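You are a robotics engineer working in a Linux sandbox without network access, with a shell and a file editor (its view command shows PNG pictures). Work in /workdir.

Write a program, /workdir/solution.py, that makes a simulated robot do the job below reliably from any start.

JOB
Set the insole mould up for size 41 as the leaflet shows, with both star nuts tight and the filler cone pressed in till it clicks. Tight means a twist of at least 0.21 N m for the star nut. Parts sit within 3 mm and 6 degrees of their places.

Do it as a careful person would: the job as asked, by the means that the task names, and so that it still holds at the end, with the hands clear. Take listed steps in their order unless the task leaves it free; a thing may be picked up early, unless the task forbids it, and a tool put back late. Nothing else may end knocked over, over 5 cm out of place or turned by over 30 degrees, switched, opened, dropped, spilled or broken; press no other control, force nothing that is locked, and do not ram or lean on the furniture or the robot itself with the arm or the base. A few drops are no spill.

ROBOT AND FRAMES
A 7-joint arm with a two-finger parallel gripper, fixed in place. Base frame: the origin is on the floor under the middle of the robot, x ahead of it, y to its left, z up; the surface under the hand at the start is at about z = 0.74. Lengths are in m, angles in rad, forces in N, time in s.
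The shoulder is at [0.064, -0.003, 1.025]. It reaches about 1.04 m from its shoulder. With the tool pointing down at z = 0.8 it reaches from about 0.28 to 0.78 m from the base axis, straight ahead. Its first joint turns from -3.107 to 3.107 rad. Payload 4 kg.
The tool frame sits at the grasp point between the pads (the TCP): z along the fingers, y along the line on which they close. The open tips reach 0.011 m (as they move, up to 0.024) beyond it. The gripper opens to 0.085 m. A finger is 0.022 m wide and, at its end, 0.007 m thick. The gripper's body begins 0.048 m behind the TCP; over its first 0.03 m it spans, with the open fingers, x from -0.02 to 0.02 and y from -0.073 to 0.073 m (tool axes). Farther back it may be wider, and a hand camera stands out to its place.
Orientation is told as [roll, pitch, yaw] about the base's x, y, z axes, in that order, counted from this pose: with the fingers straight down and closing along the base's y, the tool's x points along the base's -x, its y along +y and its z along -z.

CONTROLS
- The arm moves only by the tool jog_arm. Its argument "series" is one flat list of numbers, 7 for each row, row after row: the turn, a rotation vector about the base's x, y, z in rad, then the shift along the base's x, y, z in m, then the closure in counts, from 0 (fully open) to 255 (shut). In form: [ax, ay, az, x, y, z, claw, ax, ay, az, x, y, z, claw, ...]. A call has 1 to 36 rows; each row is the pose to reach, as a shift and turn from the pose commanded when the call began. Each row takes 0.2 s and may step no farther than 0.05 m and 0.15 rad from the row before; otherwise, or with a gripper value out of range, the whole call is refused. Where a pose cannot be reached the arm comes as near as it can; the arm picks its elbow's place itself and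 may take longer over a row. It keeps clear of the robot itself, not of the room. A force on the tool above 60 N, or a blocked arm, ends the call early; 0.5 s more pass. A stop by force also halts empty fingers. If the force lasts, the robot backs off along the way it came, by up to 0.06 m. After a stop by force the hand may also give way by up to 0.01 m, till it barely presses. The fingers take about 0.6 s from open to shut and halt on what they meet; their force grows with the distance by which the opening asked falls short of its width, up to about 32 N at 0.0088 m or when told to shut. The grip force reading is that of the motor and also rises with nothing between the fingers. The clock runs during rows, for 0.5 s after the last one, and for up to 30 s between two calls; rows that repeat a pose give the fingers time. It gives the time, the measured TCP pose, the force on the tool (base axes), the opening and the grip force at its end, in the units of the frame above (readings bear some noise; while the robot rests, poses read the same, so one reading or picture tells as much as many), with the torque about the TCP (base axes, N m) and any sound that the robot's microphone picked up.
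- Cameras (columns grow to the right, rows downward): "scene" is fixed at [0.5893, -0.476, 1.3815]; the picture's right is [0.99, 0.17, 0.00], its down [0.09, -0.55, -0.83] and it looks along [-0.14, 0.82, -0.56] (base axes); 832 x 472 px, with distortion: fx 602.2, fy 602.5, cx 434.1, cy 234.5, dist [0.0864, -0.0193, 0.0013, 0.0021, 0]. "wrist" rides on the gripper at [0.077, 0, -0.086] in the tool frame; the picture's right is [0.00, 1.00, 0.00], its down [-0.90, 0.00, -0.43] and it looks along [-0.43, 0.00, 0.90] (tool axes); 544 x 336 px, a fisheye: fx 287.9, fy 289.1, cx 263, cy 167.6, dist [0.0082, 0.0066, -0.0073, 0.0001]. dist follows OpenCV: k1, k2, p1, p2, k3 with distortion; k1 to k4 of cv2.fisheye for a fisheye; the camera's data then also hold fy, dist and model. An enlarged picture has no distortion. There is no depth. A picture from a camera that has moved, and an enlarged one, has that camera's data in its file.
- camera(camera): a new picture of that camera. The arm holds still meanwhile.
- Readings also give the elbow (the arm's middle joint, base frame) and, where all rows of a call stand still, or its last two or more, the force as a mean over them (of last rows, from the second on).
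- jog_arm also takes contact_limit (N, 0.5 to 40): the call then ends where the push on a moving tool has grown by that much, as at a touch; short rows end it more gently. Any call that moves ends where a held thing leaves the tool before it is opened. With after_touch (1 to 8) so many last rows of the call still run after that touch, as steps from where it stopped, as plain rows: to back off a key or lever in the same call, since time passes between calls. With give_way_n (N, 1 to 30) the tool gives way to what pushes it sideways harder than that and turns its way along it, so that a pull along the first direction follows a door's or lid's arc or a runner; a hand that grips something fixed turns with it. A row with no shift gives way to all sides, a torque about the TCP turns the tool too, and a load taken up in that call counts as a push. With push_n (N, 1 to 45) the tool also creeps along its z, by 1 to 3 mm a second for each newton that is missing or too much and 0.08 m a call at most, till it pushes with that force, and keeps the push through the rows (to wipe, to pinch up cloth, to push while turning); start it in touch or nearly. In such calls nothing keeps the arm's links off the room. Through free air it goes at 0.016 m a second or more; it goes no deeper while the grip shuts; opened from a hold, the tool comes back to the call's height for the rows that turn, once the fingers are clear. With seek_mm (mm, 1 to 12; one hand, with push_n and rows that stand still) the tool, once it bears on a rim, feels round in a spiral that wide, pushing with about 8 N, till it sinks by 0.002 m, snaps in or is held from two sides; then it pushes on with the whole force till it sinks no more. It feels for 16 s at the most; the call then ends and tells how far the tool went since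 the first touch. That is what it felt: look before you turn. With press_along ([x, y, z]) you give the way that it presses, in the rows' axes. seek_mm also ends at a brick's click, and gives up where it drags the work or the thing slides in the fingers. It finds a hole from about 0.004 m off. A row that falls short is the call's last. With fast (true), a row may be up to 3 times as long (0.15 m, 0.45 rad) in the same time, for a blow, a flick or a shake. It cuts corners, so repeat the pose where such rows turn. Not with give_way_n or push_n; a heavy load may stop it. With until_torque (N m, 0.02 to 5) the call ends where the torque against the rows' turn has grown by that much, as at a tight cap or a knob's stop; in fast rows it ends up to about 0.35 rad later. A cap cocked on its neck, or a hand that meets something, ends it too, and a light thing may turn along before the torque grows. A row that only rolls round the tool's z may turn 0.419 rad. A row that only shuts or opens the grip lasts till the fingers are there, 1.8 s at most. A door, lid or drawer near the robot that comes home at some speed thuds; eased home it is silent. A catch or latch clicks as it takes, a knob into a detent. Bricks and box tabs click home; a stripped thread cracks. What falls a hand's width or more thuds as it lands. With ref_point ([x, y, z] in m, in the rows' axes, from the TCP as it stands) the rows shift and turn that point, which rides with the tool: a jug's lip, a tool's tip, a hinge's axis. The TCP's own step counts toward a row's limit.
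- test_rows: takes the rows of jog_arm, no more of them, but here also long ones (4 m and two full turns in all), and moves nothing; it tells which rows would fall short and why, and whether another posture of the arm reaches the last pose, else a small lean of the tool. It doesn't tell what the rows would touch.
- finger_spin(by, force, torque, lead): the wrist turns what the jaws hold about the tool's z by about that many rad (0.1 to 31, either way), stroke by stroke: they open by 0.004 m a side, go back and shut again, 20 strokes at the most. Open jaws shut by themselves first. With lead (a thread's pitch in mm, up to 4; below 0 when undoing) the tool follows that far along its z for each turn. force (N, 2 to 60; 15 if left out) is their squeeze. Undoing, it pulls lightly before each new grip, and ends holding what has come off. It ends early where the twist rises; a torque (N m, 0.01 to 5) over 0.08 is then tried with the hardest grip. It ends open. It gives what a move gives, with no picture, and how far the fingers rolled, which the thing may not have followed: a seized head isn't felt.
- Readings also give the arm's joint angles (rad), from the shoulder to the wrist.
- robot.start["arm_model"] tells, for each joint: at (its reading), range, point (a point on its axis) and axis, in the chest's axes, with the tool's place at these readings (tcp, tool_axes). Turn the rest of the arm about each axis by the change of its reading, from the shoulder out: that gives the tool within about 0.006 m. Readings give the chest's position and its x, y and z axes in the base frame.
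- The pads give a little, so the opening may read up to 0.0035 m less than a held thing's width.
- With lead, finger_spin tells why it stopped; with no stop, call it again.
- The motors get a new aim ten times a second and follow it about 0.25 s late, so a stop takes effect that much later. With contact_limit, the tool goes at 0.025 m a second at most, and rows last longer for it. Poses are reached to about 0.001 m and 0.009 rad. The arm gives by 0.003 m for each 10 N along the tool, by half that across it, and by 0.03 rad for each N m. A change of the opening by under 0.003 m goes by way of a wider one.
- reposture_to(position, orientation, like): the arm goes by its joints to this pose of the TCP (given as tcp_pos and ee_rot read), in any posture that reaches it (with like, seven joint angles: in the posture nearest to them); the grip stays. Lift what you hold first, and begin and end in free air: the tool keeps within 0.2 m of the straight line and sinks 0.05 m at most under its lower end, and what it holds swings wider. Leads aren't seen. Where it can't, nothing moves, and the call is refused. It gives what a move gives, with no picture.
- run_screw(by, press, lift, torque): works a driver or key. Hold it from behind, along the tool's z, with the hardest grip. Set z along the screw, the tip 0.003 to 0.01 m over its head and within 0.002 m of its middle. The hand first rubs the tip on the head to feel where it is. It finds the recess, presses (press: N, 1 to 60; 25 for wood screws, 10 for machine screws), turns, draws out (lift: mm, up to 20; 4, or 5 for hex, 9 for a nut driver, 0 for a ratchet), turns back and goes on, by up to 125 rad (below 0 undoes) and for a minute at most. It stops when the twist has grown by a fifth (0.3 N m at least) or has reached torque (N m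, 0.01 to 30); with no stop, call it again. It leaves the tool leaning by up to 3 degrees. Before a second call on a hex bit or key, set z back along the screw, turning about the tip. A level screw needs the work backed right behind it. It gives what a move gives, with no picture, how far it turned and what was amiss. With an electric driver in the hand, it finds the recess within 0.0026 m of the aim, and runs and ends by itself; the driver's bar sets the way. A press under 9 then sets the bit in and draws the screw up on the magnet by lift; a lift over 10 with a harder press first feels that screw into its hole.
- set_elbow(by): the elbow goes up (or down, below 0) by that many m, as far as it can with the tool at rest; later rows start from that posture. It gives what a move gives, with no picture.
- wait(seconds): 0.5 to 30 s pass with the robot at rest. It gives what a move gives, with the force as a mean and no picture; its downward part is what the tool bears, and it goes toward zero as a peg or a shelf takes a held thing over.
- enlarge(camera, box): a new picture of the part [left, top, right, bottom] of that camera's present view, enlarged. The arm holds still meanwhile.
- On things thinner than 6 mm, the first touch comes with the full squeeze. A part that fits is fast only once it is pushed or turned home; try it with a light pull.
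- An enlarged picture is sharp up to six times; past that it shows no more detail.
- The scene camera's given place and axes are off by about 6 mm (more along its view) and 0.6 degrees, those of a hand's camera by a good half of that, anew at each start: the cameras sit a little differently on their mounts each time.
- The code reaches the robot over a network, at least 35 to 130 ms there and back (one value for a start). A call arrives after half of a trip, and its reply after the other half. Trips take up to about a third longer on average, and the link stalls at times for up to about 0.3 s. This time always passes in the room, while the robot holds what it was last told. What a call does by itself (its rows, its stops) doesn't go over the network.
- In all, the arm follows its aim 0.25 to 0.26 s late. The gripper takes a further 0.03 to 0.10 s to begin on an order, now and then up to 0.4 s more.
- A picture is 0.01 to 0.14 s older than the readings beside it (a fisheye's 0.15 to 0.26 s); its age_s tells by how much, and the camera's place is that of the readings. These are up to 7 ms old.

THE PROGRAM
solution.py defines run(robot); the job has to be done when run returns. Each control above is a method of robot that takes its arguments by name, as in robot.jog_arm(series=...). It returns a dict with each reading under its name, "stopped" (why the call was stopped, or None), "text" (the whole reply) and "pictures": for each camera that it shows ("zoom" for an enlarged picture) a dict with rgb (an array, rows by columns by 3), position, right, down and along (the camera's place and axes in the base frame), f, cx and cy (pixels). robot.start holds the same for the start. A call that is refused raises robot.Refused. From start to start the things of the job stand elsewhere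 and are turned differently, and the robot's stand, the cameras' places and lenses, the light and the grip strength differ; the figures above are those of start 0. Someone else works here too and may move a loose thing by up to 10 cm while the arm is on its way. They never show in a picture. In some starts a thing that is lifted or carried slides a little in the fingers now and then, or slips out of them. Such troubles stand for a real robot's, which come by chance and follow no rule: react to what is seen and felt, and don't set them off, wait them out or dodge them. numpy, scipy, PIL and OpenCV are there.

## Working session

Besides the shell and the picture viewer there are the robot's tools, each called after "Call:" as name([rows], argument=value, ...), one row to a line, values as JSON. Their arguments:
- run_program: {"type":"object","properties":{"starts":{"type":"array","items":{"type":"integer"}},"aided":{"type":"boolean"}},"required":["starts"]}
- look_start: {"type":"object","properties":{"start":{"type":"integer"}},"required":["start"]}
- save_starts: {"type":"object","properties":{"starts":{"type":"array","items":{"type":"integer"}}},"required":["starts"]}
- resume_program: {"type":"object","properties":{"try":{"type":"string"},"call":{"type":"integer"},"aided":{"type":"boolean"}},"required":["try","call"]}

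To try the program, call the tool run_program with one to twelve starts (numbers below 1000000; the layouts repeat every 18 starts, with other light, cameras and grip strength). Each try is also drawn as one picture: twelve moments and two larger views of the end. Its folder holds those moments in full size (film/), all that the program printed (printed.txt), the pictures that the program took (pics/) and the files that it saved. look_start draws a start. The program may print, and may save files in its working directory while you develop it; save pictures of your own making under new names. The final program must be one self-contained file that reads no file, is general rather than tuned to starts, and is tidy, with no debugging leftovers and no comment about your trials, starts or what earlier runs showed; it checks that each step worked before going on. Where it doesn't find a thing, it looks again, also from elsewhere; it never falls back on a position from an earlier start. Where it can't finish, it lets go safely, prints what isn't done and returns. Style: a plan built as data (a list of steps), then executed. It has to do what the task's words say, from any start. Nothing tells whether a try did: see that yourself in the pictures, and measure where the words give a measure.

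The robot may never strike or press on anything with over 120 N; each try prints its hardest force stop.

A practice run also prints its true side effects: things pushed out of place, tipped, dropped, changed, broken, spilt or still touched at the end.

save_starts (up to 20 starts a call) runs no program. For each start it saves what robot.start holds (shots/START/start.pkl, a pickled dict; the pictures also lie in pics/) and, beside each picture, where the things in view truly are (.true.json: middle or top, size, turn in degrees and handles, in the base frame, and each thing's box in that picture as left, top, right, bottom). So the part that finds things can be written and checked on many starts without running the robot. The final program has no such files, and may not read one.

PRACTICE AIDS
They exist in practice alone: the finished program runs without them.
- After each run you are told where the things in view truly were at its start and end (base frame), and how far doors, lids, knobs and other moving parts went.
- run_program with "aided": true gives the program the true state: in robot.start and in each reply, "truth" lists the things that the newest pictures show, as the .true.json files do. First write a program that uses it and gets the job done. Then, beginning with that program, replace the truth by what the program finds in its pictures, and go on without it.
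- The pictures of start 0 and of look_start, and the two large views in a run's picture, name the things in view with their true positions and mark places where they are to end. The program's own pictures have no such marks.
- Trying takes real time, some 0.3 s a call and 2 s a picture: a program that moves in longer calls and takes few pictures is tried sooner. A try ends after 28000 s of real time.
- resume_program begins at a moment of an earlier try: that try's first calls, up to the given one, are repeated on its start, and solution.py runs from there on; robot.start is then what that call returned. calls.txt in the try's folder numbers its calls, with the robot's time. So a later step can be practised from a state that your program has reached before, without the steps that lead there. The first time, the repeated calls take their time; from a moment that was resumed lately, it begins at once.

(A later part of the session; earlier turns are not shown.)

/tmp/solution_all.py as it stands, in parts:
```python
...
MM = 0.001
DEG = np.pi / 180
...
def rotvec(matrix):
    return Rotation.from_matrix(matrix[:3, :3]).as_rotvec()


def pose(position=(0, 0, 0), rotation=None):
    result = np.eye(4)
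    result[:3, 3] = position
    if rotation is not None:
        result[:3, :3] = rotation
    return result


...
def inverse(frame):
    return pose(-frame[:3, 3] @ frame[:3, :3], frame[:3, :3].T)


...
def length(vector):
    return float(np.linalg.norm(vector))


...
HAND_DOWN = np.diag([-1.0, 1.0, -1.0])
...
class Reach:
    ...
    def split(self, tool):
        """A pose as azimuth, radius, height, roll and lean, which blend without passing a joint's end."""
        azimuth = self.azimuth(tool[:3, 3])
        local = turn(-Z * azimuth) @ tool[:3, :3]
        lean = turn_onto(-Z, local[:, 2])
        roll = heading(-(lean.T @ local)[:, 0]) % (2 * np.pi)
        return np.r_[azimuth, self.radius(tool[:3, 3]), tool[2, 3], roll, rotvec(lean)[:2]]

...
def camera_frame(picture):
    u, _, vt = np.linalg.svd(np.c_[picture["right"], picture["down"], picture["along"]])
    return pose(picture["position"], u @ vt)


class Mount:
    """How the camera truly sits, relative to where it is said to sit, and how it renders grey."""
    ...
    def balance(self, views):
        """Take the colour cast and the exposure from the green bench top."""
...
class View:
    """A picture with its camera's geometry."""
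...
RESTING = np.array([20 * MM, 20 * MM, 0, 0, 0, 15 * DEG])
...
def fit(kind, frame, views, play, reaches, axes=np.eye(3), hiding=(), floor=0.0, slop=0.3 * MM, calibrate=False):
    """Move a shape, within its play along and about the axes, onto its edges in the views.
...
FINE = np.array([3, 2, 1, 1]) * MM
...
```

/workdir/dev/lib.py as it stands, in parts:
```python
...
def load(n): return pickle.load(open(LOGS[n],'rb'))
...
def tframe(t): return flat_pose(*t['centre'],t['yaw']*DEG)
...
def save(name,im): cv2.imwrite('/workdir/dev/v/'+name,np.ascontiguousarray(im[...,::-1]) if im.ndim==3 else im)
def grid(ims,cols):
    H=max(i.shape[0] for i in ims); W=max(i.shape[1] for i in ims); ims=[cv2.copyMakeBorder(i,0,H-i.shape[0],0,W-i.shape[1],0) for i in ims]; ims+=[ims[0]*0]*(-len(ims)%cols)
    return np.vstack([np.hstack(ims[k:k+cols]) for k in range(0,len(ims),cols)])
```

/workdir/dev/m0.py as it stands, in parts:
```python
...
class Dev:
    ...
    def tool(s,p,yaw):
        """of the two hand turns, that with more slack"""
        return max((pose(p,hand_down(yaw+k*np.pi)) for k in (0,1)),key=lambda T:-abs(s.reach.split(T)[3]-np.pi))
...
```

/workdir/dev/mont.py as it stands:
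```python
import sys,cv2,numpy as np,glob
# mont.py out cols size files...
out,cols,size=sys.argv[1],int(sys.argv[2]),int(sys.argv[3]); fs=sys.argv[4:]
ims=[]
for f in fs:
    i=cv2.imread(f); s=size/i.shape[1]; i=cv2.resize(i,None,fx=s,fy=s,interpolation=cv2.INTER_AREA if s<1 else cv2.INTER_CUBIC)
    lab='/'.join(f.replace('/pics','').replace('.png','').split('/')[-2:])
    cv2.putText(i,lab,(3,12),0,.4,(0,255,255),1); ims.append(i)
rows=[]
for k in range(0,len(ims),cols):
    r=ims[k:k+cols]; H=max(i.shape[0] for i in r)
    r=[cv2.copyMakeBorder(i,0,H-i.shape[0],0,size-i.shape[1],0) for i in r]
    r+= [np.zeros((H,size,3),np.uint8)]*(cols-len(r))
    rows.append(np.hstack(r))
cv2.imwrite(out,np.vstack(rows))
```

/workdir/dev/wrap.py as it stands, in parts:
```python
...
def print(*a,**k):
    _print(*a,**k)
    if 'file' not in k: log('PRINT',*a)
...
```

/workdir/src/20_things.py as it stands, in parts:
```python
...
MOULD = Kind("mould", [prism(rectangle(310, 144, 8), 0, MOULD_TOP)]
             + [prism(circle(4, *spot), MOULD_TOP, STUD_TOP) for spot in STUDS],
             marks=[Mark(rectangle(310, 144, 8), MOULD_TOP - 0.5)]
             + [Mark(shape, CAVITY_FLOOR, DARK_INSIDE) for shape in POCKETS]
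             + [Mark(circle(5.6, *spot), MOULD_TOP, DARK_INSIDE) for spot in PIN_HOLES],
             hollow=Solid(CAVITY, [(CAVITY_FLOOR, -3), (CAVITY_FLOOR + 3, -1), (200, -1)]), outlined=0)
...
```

```bash
cd /workdir; cat > dev/rp.py <<'EOF'
exec(open('/workdir/dev/t1.py').read().split("if __name__")[0])
def calls(run): return pickle.load(open(glob.glob(f'/workdir/runs/{run}*/calls.pkl')[0],'rb'))
def tool_of(r): return pose(r["tcp_pos"], Rotation.from_euler("xyz", r["ee_rot"]).as_matrix() @ HAND_DOWN)
def views(run,mount=None):
    """call number -> View"""
    S,C=calls(run); m=mount or Mount(); T=tool_of(S); w=S['width']; V={}
    for i,(name,k,r) in enumerate(C):
        if 'tcp_pos' in r and name not in('camera',): T=tool_of(r); w=r['width']
        for p in (r.get('pictures') or {}).values(): V[i+1]=View(p,m,T,w); V[i+1].reply=r
    m.balance(list(V.values())[:5]); return S,C,V,m
EOF
cat > dev/q1.py <<'EOF'
exec(open('/workdir/dev/rp.py').read())
S,C,V,m=views('018_start38'); O=inverse(tool_of(S))@camera_frame(S['pictures']['wrist'])
for i,v in V.items():
    D=inverse(v.tool@O)@v.stated
    if length(D[:3,3])>.0002: print(i,D[:3,3]*1e3,rotvec(D)*1e3)
save('b.png',grid([v.rgb for v in list(V.values())[:5]],3))
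EOF
python3 dev/q1.py; cd runs/018_start38; python3 ../../dev/mont.py ../../dev/v/a.png 4 400 o020_* o048_*[0-9].jpg o058_* o063_* o085_*; ls o020* o048* o058* o063* o085*
```

```text
4 [-0.28  0.82 -0.18] [ 1.8  -2.08  0.53]
6 [-0.47  0.62 -0.23] [ 1.52 -2.17 -0.63]
8 [-0.45  0.25 -0.31] [ 0.53 -0.69  0.79]
10 [-0.31  0.21  0.08] [ 0.99 -0.38 -0.35]
12 [-0.29  0.02  0.07] [-0.48  0.16 -0.6 ]
14 [-0.17 -0.01 -0.12] [ 0.42 -0.68  0.55]
16 [-0.4   0.7  -0.09] [ 0.92 -0.65 -0.49]
18 [0.27 0.87 0.05] [-0.47 -3.51 -0.23]
20 [ 0.72  0.1  -0.04] [-2.01 -2.59 -0.62]
22 [ 0.53 -0.2  -0.41] [-2.05 -1.08 -0.07]
24 [ 0.63 -0.03 -0.05] [-2.96 -2.25 -0.94]
26 [ 0.88 -0.24  0.01] [-2.36 -1.86 -1.2 ]
28 [ 0.55 -0.06 -0.52] [-1.6  -2.18 -0.39]
30 [ 0.78  0.37 -0.58] [-0.54 -3.1  -2.  ]
32 [ 0.81  0.23 -0.12] [-0.17 -2.65 -0.47]
34 [ 0.77  0.35 -0.15] [-1.82 -2.94 -2.75]
36 [0.84 0.35 0.1 ] [-0.02 -3.77 -0.78]
38 [0.58 0.53 0.24] [-0.69 -3.29 -0.47]
40 [0.64 0.7  0.09] [ 0.59 -3.11 -1.45]
42 [0.27 0.65 0.16] [ 1.1  -3.32 -1.39]
44 [0.74 0.63 0.07] [-0.41 -4.36 -0.1 ]
48 [ 0.47  0.53 -0.23] [-0.95 -3.26 -0.63]
58 [ 0.93  0.34 -0.18] [-0.25 -3.74 -0.77]
63 [0.57 0.71 0.11] [-0.16 -3.31 -0.93]
74 [0.61 0.55 0.1 ] [-0.59 -2.94 -1.68]
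77 [0.99 0.37 0.13] [-1.64 -3.29 -0.77]
85 [0.66 0.34 0.1 ] [-0.78 -3.08 -0.93]
89 [0.67 0.5  0.1 ] [-0.88 -3.27 -1.7 ]
91 [-0.11  0.47 -0.11] [ 1.31 -1.55  0.07]
93 [0.63 0.62 0.02] [ 0.64 -4.12 -0.96]
99 [0.54 0.55 0.09] [-1.58 -3.37 -1.78]
102 [0.83 0.47 0.06] [-1.04 -2.17 -1.97]
111 [0.94 0.48 0.22] [-0.44 -3.85 -0.4 ]
114 [ 0.46  0.29 -0.09] [-0.27 -2.69 -1.64]
124 [0.73 0.18 0.03] [-0.43 -4.5  -0.36]
127 [0.1  0.39 0.07] [-1.03 -3.57 -1.85]
o020_1.jpg
o048_14.jpg
o048_15.jpg
o048_16.jpg
o058_17.jpg
o058_18.jpg
o063_19.jpg
o085_24.jpg
o085_25.jpg
```

View /workdir/dev/v/a.png

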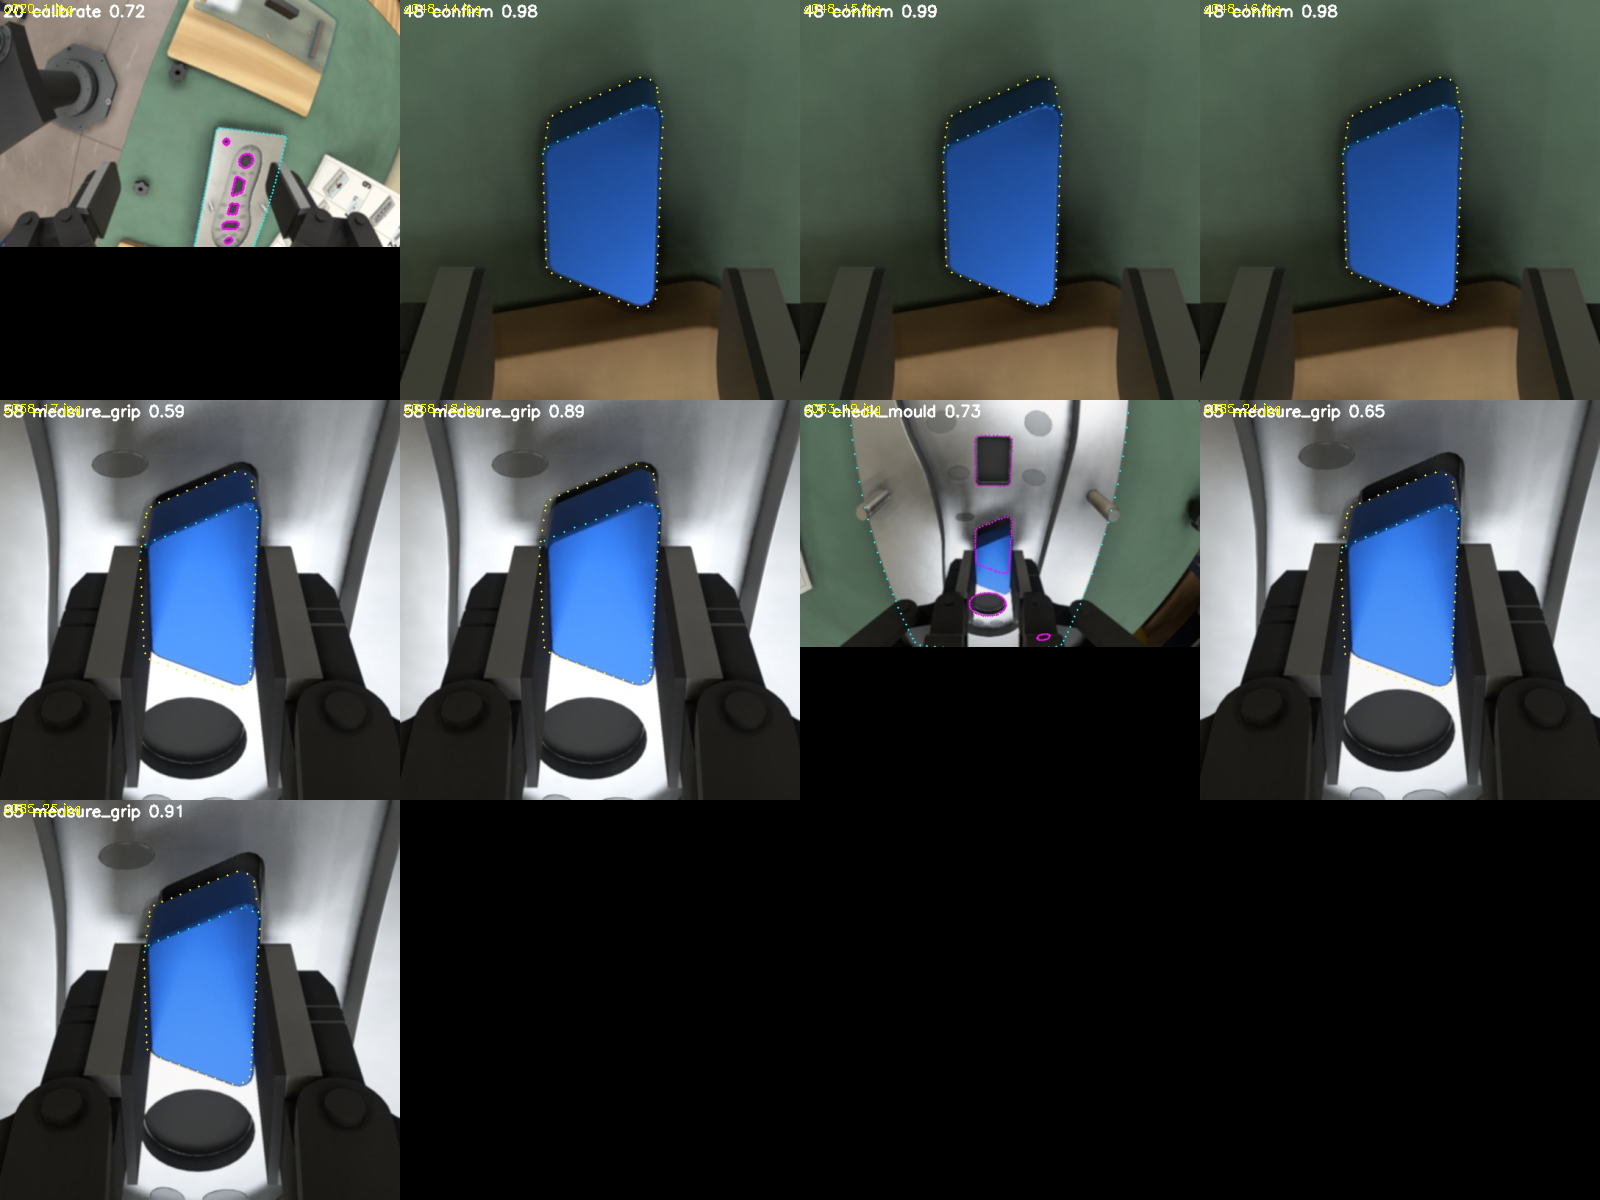

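View /workdir/dev/v/b.png

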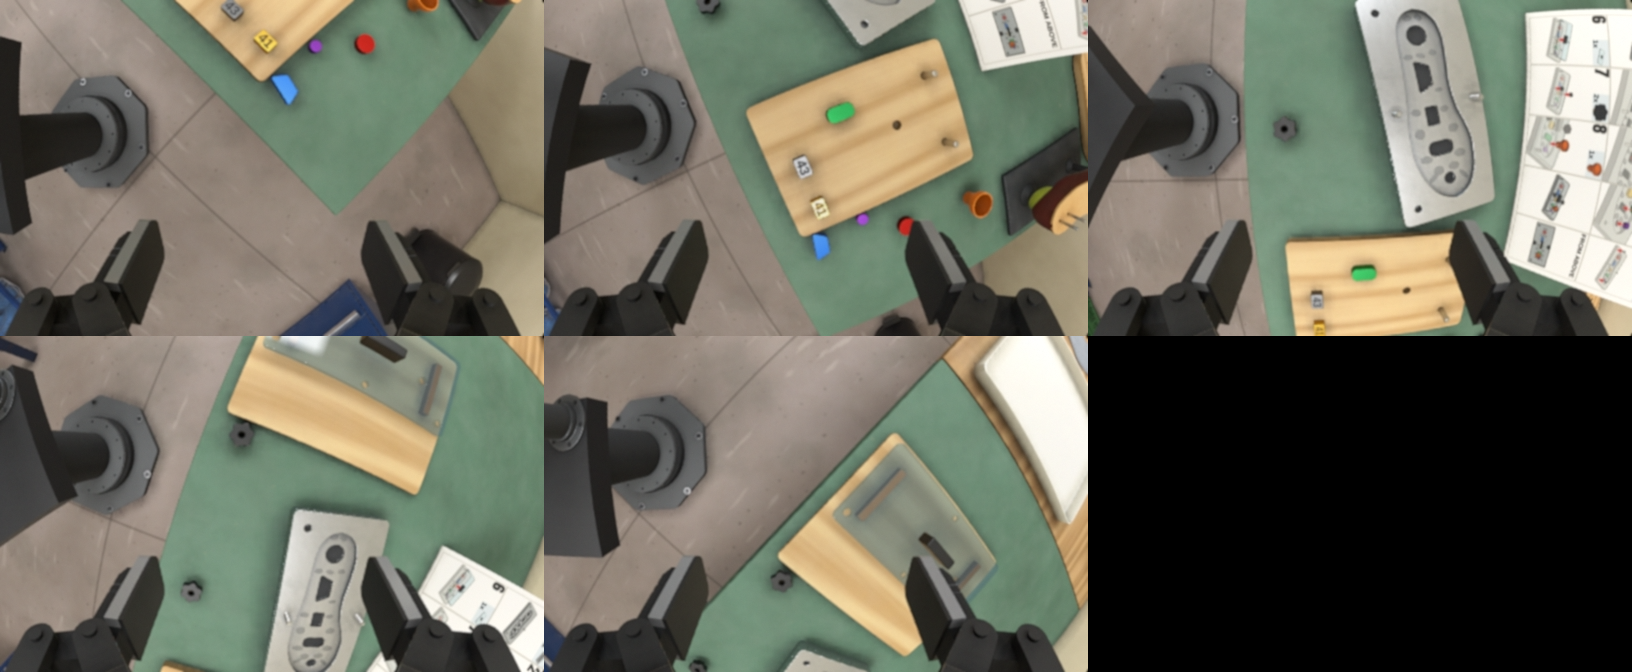

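```bash
cd /workdir; cat > dev/q2.py <<'EOF'
exec(open('/workdir/dev/rp.py').read())
for run in ('018_start38','018_start42','018_start45'):
    S,C,V,m=views(run); O=inverse(tool_of(S))@camera_frame(S['pictures']['wrist'])
    t=[t for t in S['truth'] if t['name']=='insole mould'][0]; F=tframe(t); F[2,3]=.74
    vs=list(V.values()); close=vs[5:9]
    for mode in ('stated','tool'):
      if mode=='tool':
        for v in vs: v.stated=v.tool@O
      for use,name,play in ((close+vs[1:4],'all',RESTING),(close,'close',RESTING),(close,'close z',RESTING+[0,0,.005,.01,.01,0])):
        m.offsets=np.zeros(6); G,s=fit(MOULD,F,use,play,np.array([12,8,5,3,2,1,1,1])*MM,calibrate=True)
        per=[fit(MOULD,G,[v],RESTING,FINE) for v in close+vs[2:3]]
        print(run,mode,name,'s%.2f'%s,m.offsets[:3]*1e3,m.offsets[3:]/DEG,(G[:3,3]-F[:3,3])*1e3,'|',*[f"{(H[:2,3]-G[:2,3])*1e3}{s:.2f}" for H,s in per])
EOF
python3 dev/q2.py; grep -E "fit (measure|check|sits)|PRINT|lower [0-9]|seek" runs/018_start45/trace.txt | cut -c1-150 | head -70
```

```text
018_start38 stated all s0.72 [-0.22 -1.02  6.62] [ 0.32  0.26 -0.37] [-0.99  0.35 -0.  ] | [0.05 0.11]0.72 [-0.37  0.09]0.75 [ 0.08 -0.  ]0.75 [ 0.05 -0.16]0.72 [-0.1  -0.76]0.71
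018_start38 stated close s0.74 [ 0.3  -0.53  6.77] [0.4  0.06 0.05] [-1.    0.35  0.  ] | [0.01 0.07]0.73 [-0.16  0.02]0.75 [0.04 0.01]0.75 [ 0.34 -0.25]0.74 [ 0.14 -1.51]0.72
018_start38 stated close z s0.73 [0.01 0.11 4.49] [0.33 0.1  0.1 ] [-1.05  0.37  2.38] | [-0.04  0.07]0.75 [-0.15  0.02]0.76 [ 0.03 -0.01]0.74 [-0.    0.01]0.70 [ 0.54 -2.07]0.72
018_start38 tool all s0.71 [-0.03 -0.29  6.51] [ 0.36  0.17 -0.39] [-0.27  0.12  0.  ] | [0.1  0.08]0.70 [-0.71  0.39]0.75 [ 0.11 -0.09]0.76 [-0.39  0.25]0.72 [-0.47 -0.68]0.72
018_start38 tool close s0.72 [0.83 0.33 6.76] [ 0.46 -0.1   0.  ] [-0.25  0.09  0.  ] | [0.04 0.05]0.72 [-0.49  0.34]0.75 [-0.01 -0.  ]0.75 [-0.02 -0.  ]0.70 [-0.52 -1.42]0.72
018_start38 tool close z s0.73 [0.71 0.99 5.1 ] [ 0.44 -0.08  0.04] [-0.31  0.14  1.79] | [ 0.07 -0.01]0.73 [-0.43  0.28]0.75 [ 0.03 -0.05]0.74 [-0.    0.05]0.73 [-0.15 -2.12]0.71
018_start42 stated all s0.84 [-3.02  3.84  2.68] [-0.07  0.03  0.04] [-0.47 -0.32 -0.  ] | [-0.01  0.29]0.96 [-0.3   0.09]0.71 [ 0.09 -0.19]0.96 [0.32 0.04]0.77 [-0.47 -0.6 ]0.84
018_start42 stated close s0.85 [-2.01  4.24  2.8 ] [ 0.01 -0.23  0.24] [-0.52 -0.26 -0.  ] | [-0.    0.06]0.97 [-0.13  0.1 ]0.71 [-0.01 -0.03]0.96 [ 0.16 -0.07]0.76 [-0.74 -0.85]0.86
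018_start42 stated close z s0.86 [-1.96  3.6   4.31] [ 0.02 -0.24  0.23] [-0.5  -0.28 -1.67] | [-0.01  0.05]0.97 [-0.08  0.05]0.72 [ 0.01 -0.03]0.96 [ 0.15 -0.07]0.77 [-0.89 -0.46]0.85
018_start42 tool all s0.86 [-2.43  4.63  3.1 ] [-0.03  0.03  0.1 ] [-0.04 -0.31 -0.  ] | [ 0.07 -0.01]0.96 [-0.14  0.14]0.71 [ 0.03 -0.12]0.96 [ 0.18 -0.05]0.77 [-0.22  0.01]0.84
018_start42 tool close s0.86 [-2.23  5.01  3.18] [ 0.05 -0.04  0.2 ] [-0.03 -0.34 -0.  ] | [ 0.01 -0.01]0.96 [-0.12  0.12]0.70 [ 0.   -0.05]0.96 [0.04 0.1 ]0.75 [-0.33  0.05]0.84
018_start42 tool close z s0.86 [-2.14  4.29  4.96] [ 0.07 -0.06  0.18] [-0.01 -0.36 -1.97] | [0.01 0.01]0.97 [-0.04  0.14]0.71 [-0.   -0.06]0.96 [ 0.08 -0.03]0.78 [-0.56  0.55]0.84
018_start45 stated all s0.71 [0.81 1.54 2.08] [0.04 0.24 0.1 ] [-0.29  0.83 -0.  ] | [-0.16  0.2 ]0.88 [ 0.17 -0.25]0.56 [0.03 0.03]0.79 [-0.01 -0.05]0.58 [-0.33 -0.5 ]0.75
018_start45 stated close s0.72 [0.98 1.28 2.05] [-0.01  0.24 -0.07] [-0.3   0.89 -0.  ] | [-0.08  0.08]0.87 [ 0.21 -0.24]0.57 [-0.02  0.06]0.78 [ 0.   -0.05]0.59 [-0.57 -0.74]0.75
018_start45 stated close z s0.71 [1.01 1.3  2.21] [ 0.01  0.23 -0.06] [-0.29  0.83 -0.14] | [-0.07  0.08]0.86 [ 0.17 -0.18]0.55 [-0.02  0.04]0.79 [ 0.02 -0.06]0.59 [-0.47 -0.68]0.74
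018_start45 tool all s0.70 [0.67 1.29 1.61] [-0.    0.15 -0.03] [ 0.    0.06 -0.  ] | [-0.07  0.19]0.88 [-0.12 -0.2 ]0.56 [0.11 0.06]0.78 [-0.11 -0.1 ]0.59 [-0.43 -0.55]0.75
018_start45 tool close s0.72 [0.94 1.12 1.6 ] [-0.04  0.07  0.04] [-0.    0.08 -0.  ] | [0.03 0.05]0.87 [-0.04 -0.22]0.57 [0.03 0.11]0.78 [-0.15 -0.11]0.59 [-0.41 -0.61]0.74
018_start45 tool close z s0.72 [0.95 1.17 1.26] [-0.05  0.08  0.02] [-0.03  0.1   0.34] | [-0.01  0.04]0.87 [-0.14 -0.18]0.57 [0.04 0.08]0.78 [-0.12 -0.13]0.60 [-0.28 -0.68]0.74
  95 #56  fit measure_grip arch core s0.78 d [0.2 0.  0.1] [ 0.  -0.1  0. ] err[-0.6  1.1  0.3] y-46 t0
  95 #56  fit measure_grip arch core s0.83 d [0.1 0.1 0.5] [ 0.  -1.6 -0. ] err[-0.5  1.1 -0.1] y-46 t0
  99 #60  fit check_mould mould s0.74 d [ 0.5  0.2 -0. ] [-0.  -0.   0.2] err[  0.2   1.  -27. ] y-46 t0
 101 #61   -> lower 0.0004
 104 #64  fit sits arch core s0.97 d [ 0.1  0.4 -0. ] [0. 0. 0.] err[ 0.2  1.4 -0. ] y-46 t0
 126 #78  fit measure_grip heel core s0.85 d [-0.   0.   0.1] [0.  0.1 0. ] err[ 0.4  0.4 -0.9] y66 t0
 126 #78  fit measure_grip heel core s1.00 d [-1.3  0.3  1.9] [ 0.  -0.6  0. ] err[ 0.1 -0.6 -2.9] y66 t0
 131 #83  fit check_mould mould s0.70 d [ 0.5 -0.  -0. ] [ 0. -0.  0.] err[  0.2   0.8 -27. ] y-46 t0
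 133 #84   -> lower 0.0030
 140 #85  * jog_arm {'push_n': 8, 'seek_mm': 4, 'press_along': [0, 0, -1]} stopped in row 3: it sank and bears again, or is held from two sides; the c
 143 #88  fit sits heel core s1.00 d [ 0.6 -0.3 -0. ] [ 0.  -0.   1.1] err[0.3 0.3 0. ] y66 t0
 171 #105   fit measure_grip size plug 41 s0.59 d [ 0.1 -0.   0. ] [-0.  0.  0.] err[-1.  -0.5 -2.4] y-11 t58
 171 #105   fit measure_grip size plug 41 s0.74 d [ 0. -0.  1.] [-0.1 -2.6  0.6] err[-1.2 -1.2 -3.1] y-11 t58
 200 #125   fit measure_grip size plug 41 s0.82 d [-0.1  0.  -0. ] [ 0.  -0.6 -0. ] err[ 0.2  0.  -1. ] y-12 t150
 200 #125   fit measure_grip size plug 41 s0.60 d [-1.9 -0.   3.3] [-0.  -0.1  0. ] err[-0.4 -3.1 -3. ] y-12 t150
 238 #147   fit measure_grip size plug 41 s0.59 d [-0.7 -0.  -0.6] [ 0. -0. -0.] err[ 0.3  0.3 -0.4] y50 t89
 238 #147   fit measure_grip size plug 41 s1.00 d [-3.  -0.   1.8] [ 0.  -0.5 -0. ] err[ 0.1 -0.3 -3.6] y50 t89
 277 #167  fit measure_grip size plug 41 s0.18 d [0.1 0.  0.1] [0.  0.1 0. ] err[0.3 0.1 1.1] y134 t180
 277 #167  fit measure_grip size plug 41 s0.80 d [0.1 0.2 3.8] [ 0.  -0.4  0.3] err[ 2.  -1.4 -1.8] y134 t180
 281 #171  fit check_mould mould s0.54 d [-1.1  0.1 -0. ] [-0.  -0.  -0.2] err[ -1.4   1.  -27. ] y-46 t0
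 283 #172   -> lower 0.0028
 300 #173  * jog_arm {'push_n': 8, 'seek_mm': 4, 'press_along': [0, 0, -1]} None the tool went since the first touch: [0.0025, -0.003, -0.005] [351.1 
 303 #176  fit sits size plug 41 s0.90 d [-1.2  1.3 -0. ] [ 0.   0.  -1.9] err[-1.8  3.  -0. ] y133 t180
 303 #176 PRINT setback: the size plug 41 does not sit in its place
 359 #203   fit measure_grip size plug 41 s0.43 d [-0.5 -0.  -0.3] [-0. -0. -0.] err[ 0.4  1.1 -0.4] y-61 t91
 359 #203   fit measure_grip size plug 41 s0.93 d [-2.1 -0.1  0.9] [ 0.  -0.8 -0.5] err[ 0.2  1.3 -2.3] y-61 t91
 410 #230  fit measure_grip size plug 41 s0.54 d [0.1 0.  0.1] [ 0.  -0.1  0. ] err[ 1.4 -1.7  0.2] y-46 t1
 410 #230  fit measure_grip size plug 41 s0.86 d [0.9 0.2 2.4] [ 0.1 -1.5  0.1] err[ 2.3 -2.3 -1.9] y-46 t1
 414 #234  fit check_mould mould s0.57 d [-2.4  0.7 -0. ] [-0.  -0.  -0.8] err[ -2.7   1.5 -27. ] y-46 t0
 438 #242  fit measure_grip size plug 41 s0.84 d [0.3 0.  0.2] [0.  0.2 0. ] err[ 2.4 -1.5 -2. ] y-46 t1
 438 #242  fit measure_grip size plug 41 s0.87 d [-0.6  0.1  1.9] [ 0.1 -0.3  0. ] err[ 3.8 -2.7 -2.6] y-46 t1
 442 #245   -> lower 0.0029
 447 #246  * jog_arm {'push_n': 8, 'seek_mm': 4, 'press_along': [0, 0, -1]} stopped in row 3: it sank and bears again, or is held from two sides; the 
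 450 #249  fit sits size plug 41 s0.81 d [-2.3  1.9 -0. ] [ 0.   0.  -0.8] err[-1.9  2.7  0. ] y-45 t0
 450 #249 PRINT setback: the size plug 41 does not sit in its place
 476 #267  fit measure_grip size plug 41 s0.68 d [-0.4  0.  -0.2] [-0.  -0.1  0. ] err[ 0.2 -0.2 -4.4] y-46 t12
 476 #267  fit measure_grip size plug 41 s0.95 d [-0.9  0.1 -0.1] [-0.  10.2  0. ] err[ 0.7 -0.5 -4.6] y-46 t12
 477 #269  fit check_mould mould s0.67 d [-0.8  1.  -0. ] [-0.  -0.   0.2] err[ -1.   2. -27.] y-46 t0
 479 #270   -> lower 0.0005
 482 #273  fit sits size plug 41 s0.64 d [ 0.3  0.6 -0. ] [ 0.   0.  -1.5] err[ 1.6 -0.6 -3. ] y-47 t14
 501 #286  fit measure_grip toe core s0.67 d [0.1 0.  0. ] [ 0. -0.  0.] err[-0.7  0.3 -0.1] y170 t1
 501 #286  fit measure_grip toe core s0.71 d [-0.3  0.1  0.8] [ 0.   0.6 -0. ] err[-0.4  0.  -0.8] y170 t1
 504 #289  fit check_mould mould s0.92 d [ 0.2 -0.3 -0. ] [ 0.  0. -0.] err[ -0.1   0.7 -27. ] y-46 t0
 506 #290   -> lower 0.0038
 523 #291  * jog_arm {'push_n': 8, 'seek_mm': 4, 'press_along': [0, 0, -1]} None the tool went since the first touch: [-0.0001, -0.0006, 0.0] [429.8 4
 527 #294  fit sits toe core s0.98 d [-0.5 -0.1 -0. ] [0.  0.  0.2] err[-0.1  1.3  0. ] y172 t0
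 544 #305  fit measure_grip ball core s0.95 d [-0.2  0.  -0.2] [-0.  -0.4  0. ] err[ 0.2 -0.1 -1.8] y-46 t1
 544 #305  fit measure_grip ball core s1.00 d [-0.9 -0.   0.6] [-0.  -1.6  0. ] err[-0.3 -0.5 -2.6] y-46 t1
 547 #308  fit check_mould mould s0.82 d [ 0.1 -0.6  0. ] [0. 0. 0.] err[ -0.1   0.3 -27. ] y-46 t0
 548 #309   -> lower 0.0027
 555 #310  * jog_arm {'push_n': 8, 'seek_mm': 4, 'press_along': [0, 0, -1]} stopped in row 3: it sank and bears again, or is held from two sides; the 
 558 #313  fit sits ball core s0.97 d [ 0.6  0.2 -0. ] [ 0.  -0.   0.2] err[1.2 0.6 0. ] y-46 t0
 579 #326  fit measure_grip guide pin s0.90 d [ 0.3 -0.   0.1] [ 0.   0.2 -0. ] err[-0.   0.6 -0.6] y139 t0
 579 #326  fit measure_grip guide pin s0.90 d [ 1.   0.  -0.7] [ 0.  0. -0.] err[0.5 1.1 0.2] y139 t0
 580 #328  fit check_mould mould s0.99 d [ 0.8  0.4 -0. ] [ 0.  -0.   0.2] err[  0.5   1.4 -27. ] y-46 t0
 582 #329   -> lower 0.0131
 585 #330  * jog_arm {'push_n': 8, 'seek_mm': 4, 'press_along': [0, 0, -1]} stopped in row 3: it sank and bears again, or is held from two sides; the 
 588 #333  fit sits guide pin s0.92 d [0.8 0.2 0. ] [-0.   0.  -0.6] err[0.6 0.8 0.5] y139 t0
 611 #348  fit measure_grip guide pin s0.93 d [ 0.1 -0.   0.1] [ 0.  0. -0.] err[ 0.8  1.  -0.1] y134 t0
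 611 #348  fit measure_grip guide pin s0.95 d [ 0.8 -0.1 -0.7] [ 0.  -0.3 -0. ] err[1.2 1.5 0.7] y134 t0
 613 #350  fit check_mould mould s0.96 d [ 0.1 -0.3  0. ] [0.  0.  0.1] err[ -0.2   0.6 -27. ] y-46 t0
 614 #351   -> lower 0.0129
 632 #352  * jog_arm {'push_n': 8, 'seek_mm': 4, 'press_along': [0, 0, -1]} None the tool went since the first touch: [0.0007, -0.0007, -0.0001] [410.
 636 #355  fit sits guide pin s0.88 d [ 0.3 -0.3  0. ] [-0.  -0.   2.1] err[0.3 0.2 0.5] y138 t0
 661 #369  fit measure_grip clear plate s0.46 d [-0.4 -0.  -0.2] [-0.   0.1  0.1] err[ 0.2 -0.3 -1.5] y-45 t1
 661 #369  fit measure_grip clear plate s0.54 d [-0.3 -0.2 -1.7] [ 0.  -0.5  0.3] err[ 0.4 -0.1  0. ] y-45 t1
 663 #371  fit check_mould mould s1.00 d [ 0.4 -0.8 -0. ] [0.  0.  0.1] err[  0.1   0.2 -27. ] y-46 t0
 666 #372   -> lower 0.0108
 683 #373  * jog_arm {'push_n': 8, 'seek_mm': 4, 'press_along': [0, 0, -1]} None the tool went since the first touch: [0.0013, 0.0002, -0.0046] [354.4
 687 #376  fit sits clear plate s0.53 d [ 1.1 -0.6 -0. ] [-0.  -0.  -0.1] err[ 0.8 -0.7  0. ] y-46 t0
```

```bash
cd /workdir; grep -E "recognise" runs/018_start45/trace.txt | cut -c1-150 | head -18; sed -n '/ 687 #376/,$p' runs/018_start45/trace.txt | grep -vE "examine|choose_move [a-z]|pick [a-z]|confirm [a-z]* [a-z]*\(|-> (pick|confirm|check)" | cut -c1-250 | head -70; cd runs/018_start45; python3 ../../dev/mont.py ../../dev/v/a.png 4 400 $(ls o0[2-4]*.jpg | head -12)
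```

```text
  38 #22   recognise size plug 41 q0.77 (486.7 119.2 767.0 y137.6 t90.0) err[-0.3  1.2  2. ] y-43 t0
  40 #24   recognise size plug 43 q0.64 (442.2 159.9 765.0 y137.6 t0.0) err[-0.8  0.9  0. ] y-43 t0
  43 #26   recognise arch core q0.95 (715.9 310.2 747.0 y-95.7 t0.0) err[-0.1  0.2  0. ] y-96 t0
  46 #28   recognise guide pin q0.81 (619.3 274.9 767.5 y0.7 t0.0) err[ 0.3 -0.1  0.5] y137 t0
  48 #30   recognise ball core q0.73 (457.9 241.1 765.0 y137.5 t0.0) err[-0.1  0.1  0. ] y-43 t0
  51 #32   recognise toe core q0.82 (390.9 209.2 765.0 y-0.3 t0.0) err[-0.1  0.2  0. ] y169 t0
  53 #34   recognise guide pin q0.80 (546.2 342.9 767.5 y0.0 t0.0) err[ 0.2 -0.1  0.5] y137 t0
  56 #36   recognise filler cone q0.94 (334.2 322.7 764.5 y-0.2 t0.0) err[0.2 0.7 0.5] y4 t0
  59 #38   recognise star nut q0.89 (254.1 388.2 749.5 y5.3 t0.0) err[0.1 0.2 0.5] y65 t0
  61 #40   recognise heel core q0.91 (219.1 443.1 747.0 y-0.4 t0.0) err[0.1 0.1 0. ] y97 t0
  64 #42   recognise clear plate q0.88 (67.8 688.1 781.1 y41.8 t1.3) err[-0.2  2.1 -1.9] y42 t0
  69 #44   recognise star nut q0.91 (49.7 498.1 758.5 y6.7 t0.0) err[-0.3  1.1  0.5] y126 t0
 183 #114   recognise size plug 41 q0.80 (570.1 45.0 749.0 y168.4 t90.0) err[0.1 1.  0. ] y-12 t90
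 210 #132   recognise size plug 41 q0.99 (572.5 43.4 747.0 y166.8 t180.0) err[-0.5  0.4  0. ] y-14 t180
 249 #155   recognise size plug 41 q0.67 (571.8 40.8 753.0 y75.7 t90.0) err[-0.2  0.8  0. ] y77 t90
 308 #179   recognise size plug 41 q0.60 (359.9 470.9 772.0 y43.5 t90.0) err[-1.1  4.9 11. ] y133 t180
 320 #186   recognise size plug 41 q0.59 (360.8 468.3 766.0 y133.9 t180.0) err[-0.2  2.3  5. ] y133 t180
 373 #213   recognise size plug 41 q0.85 (644.9 116.3 753.0 y103.9 t90.0) err[-0.1  1.3  0. ] y104 t90
 687 #376 sits clear plate(352.7 479.9 789.0 y-45.7 t0.0) .
 687 #376  fit sits clear plate s0.53 d [ 1.1 -0.6 -0. ] [-0.  -0.  -0.1] err[ 0.8 -0.7  0. ] y-46 t0
 687 #376  -> sits True
 687 #376  -> choose_move [Move(c0.42 w29 lean>0 goal(311.9 440.2 795.8 y14.3 t0.0)) True]
 696 #380   fit confirm star nut s0.76 d [ 0.2  0.3 -0. ] [-0.  -0.  -0.5] err[0.3 0.6 0.5] y65 t0
 696 #380   fit confirm star nut s0.79 d [-0.6 -0.7 -2. ] [-3.4  3.1 -0.4] err[-0.5 -0.4 -1.5] y65 t0
 696 #380   fit confirm star nut s0.65 d [0. 0. 0.] [0. 0. 0.] err[0.3 0.6 0.5] y65 t0
 700 #383  settle 1 [ 0.3 -0.3 -0. ] [ 1.9 -3.1 -4.9] w41.7
 703 #385 hover (311.9 440.2 795.8 y14.3 t0.0) 0.0077
 708 #388  fit measure_grip star nut s0.79 d [0.2 0.  0.2] [ 0.  -0.2  0. ] err[ 0.4  0.5 -0. ] y74 t1
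 708 #388  fit measure_grip star nut s0.93 d [-1.3  0.1  1.9] [-0.  -2.   0.2] err[ 0.1 -1.  -1.7] y74 t1
 713 #392  settle 4 [-0.4 -0.5  0.1] [-1.5  3.4  2.2] w27.9
 713 #392 check_mould [star nut(311.5 439.6 808.6 y14.4 t0.2)]
 713 #393  fit check_mould mould s0.90 d [ 1.5 -1.4 -0. ] [ 0.  -0.  -0.1] err[  1.2  -0.5 -27. ] y-46 t0
 713 #393 refind_mould
 723 #397  fit refind_mould mould s0.93 d [-0.3  0.1  0. ] [0. 0. 0.] err[ -0.6   1.  -27. ] y-46 t0
 723 #397 hover (311.6 440.2 795.8 y14.3 t0.0) 0.0077
 730 #400  fit measure_grip star nut s0.90 d [-0.2 -0.  -0.1] [-0.   0.1  0. ] err[ 0.4 -1.1 -2.1] y74 t2
 730 #400  fit measure_grip star nut s0.98 d [-1.  -0.1  0.7] [-0.1 -0.5  0.1] err[ 0.1 -1.8 -3. ] y74 t2
 732 #402  settle 2 [ 0.2 -0.5  0.3] [-2.1 -1.7  1.5] w27.9
 732 #402 insert (311.6 440.2 795.8 y14.3 t0.0) 0.0077
 732 #402  lower (311.6 440.2 795.8 y14.3 t0.0)
 734 #403   * jog_arm {'contact_limit': 3} stopped in row 5: the force on the tool changed by as much as was asked; the commanded pos  [312.  441.4 821.7] F [0.4, -0.1, 0.0] w27.9
 734 #403   -> lower 0.0058
 738 #404  * jog_arm {'push_n': 8, 'seek_mm': 4, 'press_along': [0, 0, -1]} stopped in row 3: it sank and bears again, or is held from two sides; the commanded pose i the tool went since the first touch: [-0.0002, -0.0024, -0.008] [311.6 439.  813.6]
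 804 #405 * finger_spin {'by': 25, 'lead': 1.25, 'torque': 0.3} None fingers rolled: 16.406 [311.  438.5 810.5] F [-0.2, 0.8, -1.0] w42.2
 877 #406 * finger_spin {'by': 25, 'lead': 1.25, 'torque': 0.3} None fingers rolled: 15.708 [311.7 438.7 807.4] F [0.0, -0.4, -0.4] w42.2
 916 #407 * finger_spin {'by': 25, 'lead': 1.25, 'torque': 0.3} the twist at the wrist rose to the torque asked for fingers rolled: 5.62 [311.3 439.  806.2] F [-0.4, -0.5, 0.3] w42.2
 919 #410 sits star nut(311.6 440.2 788.5 y-9.7 t0.0) .
 919 #410  fit sits star nut s0.77 d [-0.1 -1.2  0. ] [0. 0. 3.] err[-0.5  0.1  0.5] y53 t0
 919 #410  -> sits True
 919 #410  -> choose_move [Move(c0.40 w29 lean>0 goal(393.2 519.9 795.8 y14.3 t0.0)) True]
 933 #415   fit confirm star nut s0.84 d [-0.1 -0.1 -0. ] [ 0.   0.  -0.1] err[-0.4  1.   0.5] y126 t0
 933 #415   fit confirm star nut s0.85 d [-0.1  0.2 -0.5] [ 2.  -0.5 -0.6] err[-0.4  1.3  0. ] y126 t0
 933 #415   fit confirm star nut s0.80 d [0. 0. 0.] [0. 0. 0.] err[-0.4  1.   0.5] y126 t0
 939 #419  settle 2 [-0.3  0.3 -0.2] [-3.5 -0.6 -1.3] w42.2
 942 #421 hover (393.2 519.9 795.8 y14.3 t0.0) 0.0077
 961 #426  fit measure_grip star nut s0.73 d [0.1 0.  0. ] [ 0.  0. -0.] err[ 0.2  0.2 -0.7] y135 t2
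 961 #426  fit measure_grip star nut s0.95 d [-2.3  0.3  2.6] [ 0.  -2.4  0. ] err[ 0.5  2.5 -3.3] y135 t2
 963 #428  settle 2 [0.3 0.4 0.3] [ 3.7 -5.9 -2. ] w28.2
 963 #428 check_mould [star nut(393.4 520.2 808.8 y14.2 t0.4)]
 963 #429  fit check_mould mould s1.00 d [-0.1 -1.1 -0. ] [ 0.   0.  -0.1] err[ -0.7  -0.1 -27. ] y-46 t0
 963 #429 insert (393.2 519.9 795.8 y14.3 t0.0) 0.0077
 963 #429  lower (393.2 519.9 795.8 y14.3 t0.0)
 965 #430   * jog_arm {'contact_limit': 3} stopped in row 5: the force on the tool changed by as much as was asked; the commanded pos  [393.2 519.  821.3] F [0.7, 0.5, -0.2] w28.2
 965 #430   -> lower 0.0048
 972 #431  * jog_arm {'push_n': 8, 'seek_mm': 4, 'press_along': [0, 0, -1]} stopped in row 3: it sank and bears again, or is held from two sides; the commanded pose i the tool went since the first touch: [0.0, 0.0, -0.0001] [394.1 519.6 813.5] F [-0.
1031 #432 * finger_spin {'by': 25, 'lead': 1.25, 'torque': 0.3} None fingers rolled: 12.741 [393.9 518.7 810.9] F [0.5, 0.1, 0.4] w41.9
1105 #433 * finger_spin {'by': 25, 'lead': 1.25, 'torque': 0.3} None fingers rolled: 15.708 [393.9 519.3 807.9] F [0.8, 0.4, 0.3] w41.9
1167 #434 * finger_spin {'by': 25, 'lead': 1.25, 'torque': 0.3} the twist at the wrist rose to the torque asked for fingers rolled: 9.634 [393.4 518.4 806.1] F [0.5, 1.0, 0.0] w41.9
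1170 #437 sits star nut(393.2 519.9 788.5 y-15.7 t0.0) .
1170 #437  fit sits star nut s0.76 d [ 0.9 -0.4  0. ] [-0.   0.   2.5] err[0.1 1.4 0.5] y107 t0
1170 #437  -> sits True
1170 #437  -> choose_move [Move(c0.53 w40 lean>0 goal(407.5 419.3 794.5 y-0.7 t0.0)) True]
1176 #441   fit confirm filler cone s0.90 d [ 0.4  0.2 -0. ] [ 0.  -0.  -2.2] err[0.6 0.9 0.5] y4 t0
1176 #441   fit confirm filler cone s0.94 d [ 0.1  0.  -0.8] [ 0.   0.2 -0.1] err[ 0.3  0.7 -0.3] y4 t0
1176 #441   fit confirm filler cone s0.94 d [0. 0. 0.] [0. 0. 0.] err[0.6 0.9 0.5] y4 t0
1182 #445  settle 2 [-0.4  0.3  0.1] [-1.9  5.   0.3] w53.2
1185 #447 hover (407.5 419.3 794.5 y-0.7 t0.0) 0.0090
1190 #450  fit measure_grip filler cone s0.84 d [ 0. -0.  0.] [-0.  -0.1 -0. ] err[ 0.8  0.4 -0.9] y7 t0
1190 #450  fit measure_grip filler cone s0.86 d [ 0.5 -0.1 -0.3] [-0.1  0.3  0. ] err[ 1.   0.7 -0.6] y7 t0
1190 #450  settle 0 [ 0.1  0.1 -0.4] [-0.2  5.7  1.4] w38.0
1190 #450 check_mould [filler cone(407.8 419.4 808.1 y-0.6 t0.3)]
1190 #451  fit check_mould mould s0.91 d [ 0.6 -0.3  0. ] [0. 0. 0.] err[  0.    0.8 -27. ] y-46 t0
1190 #451 insert (407.5 419.3 794.5 y-0.7 t0.0) 0.0090
1190 #451  lower (407.5 419.3 794.5 y-0.7 t0.0)
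1191 #452   * jog_arm {'contact_limit': 3} stopped in row 4: the force on the tool changed by as much as was asked; the commanded pos  [407.2 419.8 835.4] F [0.3, -0.3, -0.2] w38.0
1191 #452   -> lower 0.0086
1199 #453  * jog_arm {'push_n': 8, 'seek_mm': 4, 'press_along': [0, 0, -1]} stopped in row 3: it sank and bears again, or is held from two sides; the commanded pose i the tool went since the first touch: [0.0006, -0.0032, -0.0087]|heard: snap [408.3 
1199 #453 let_go
```

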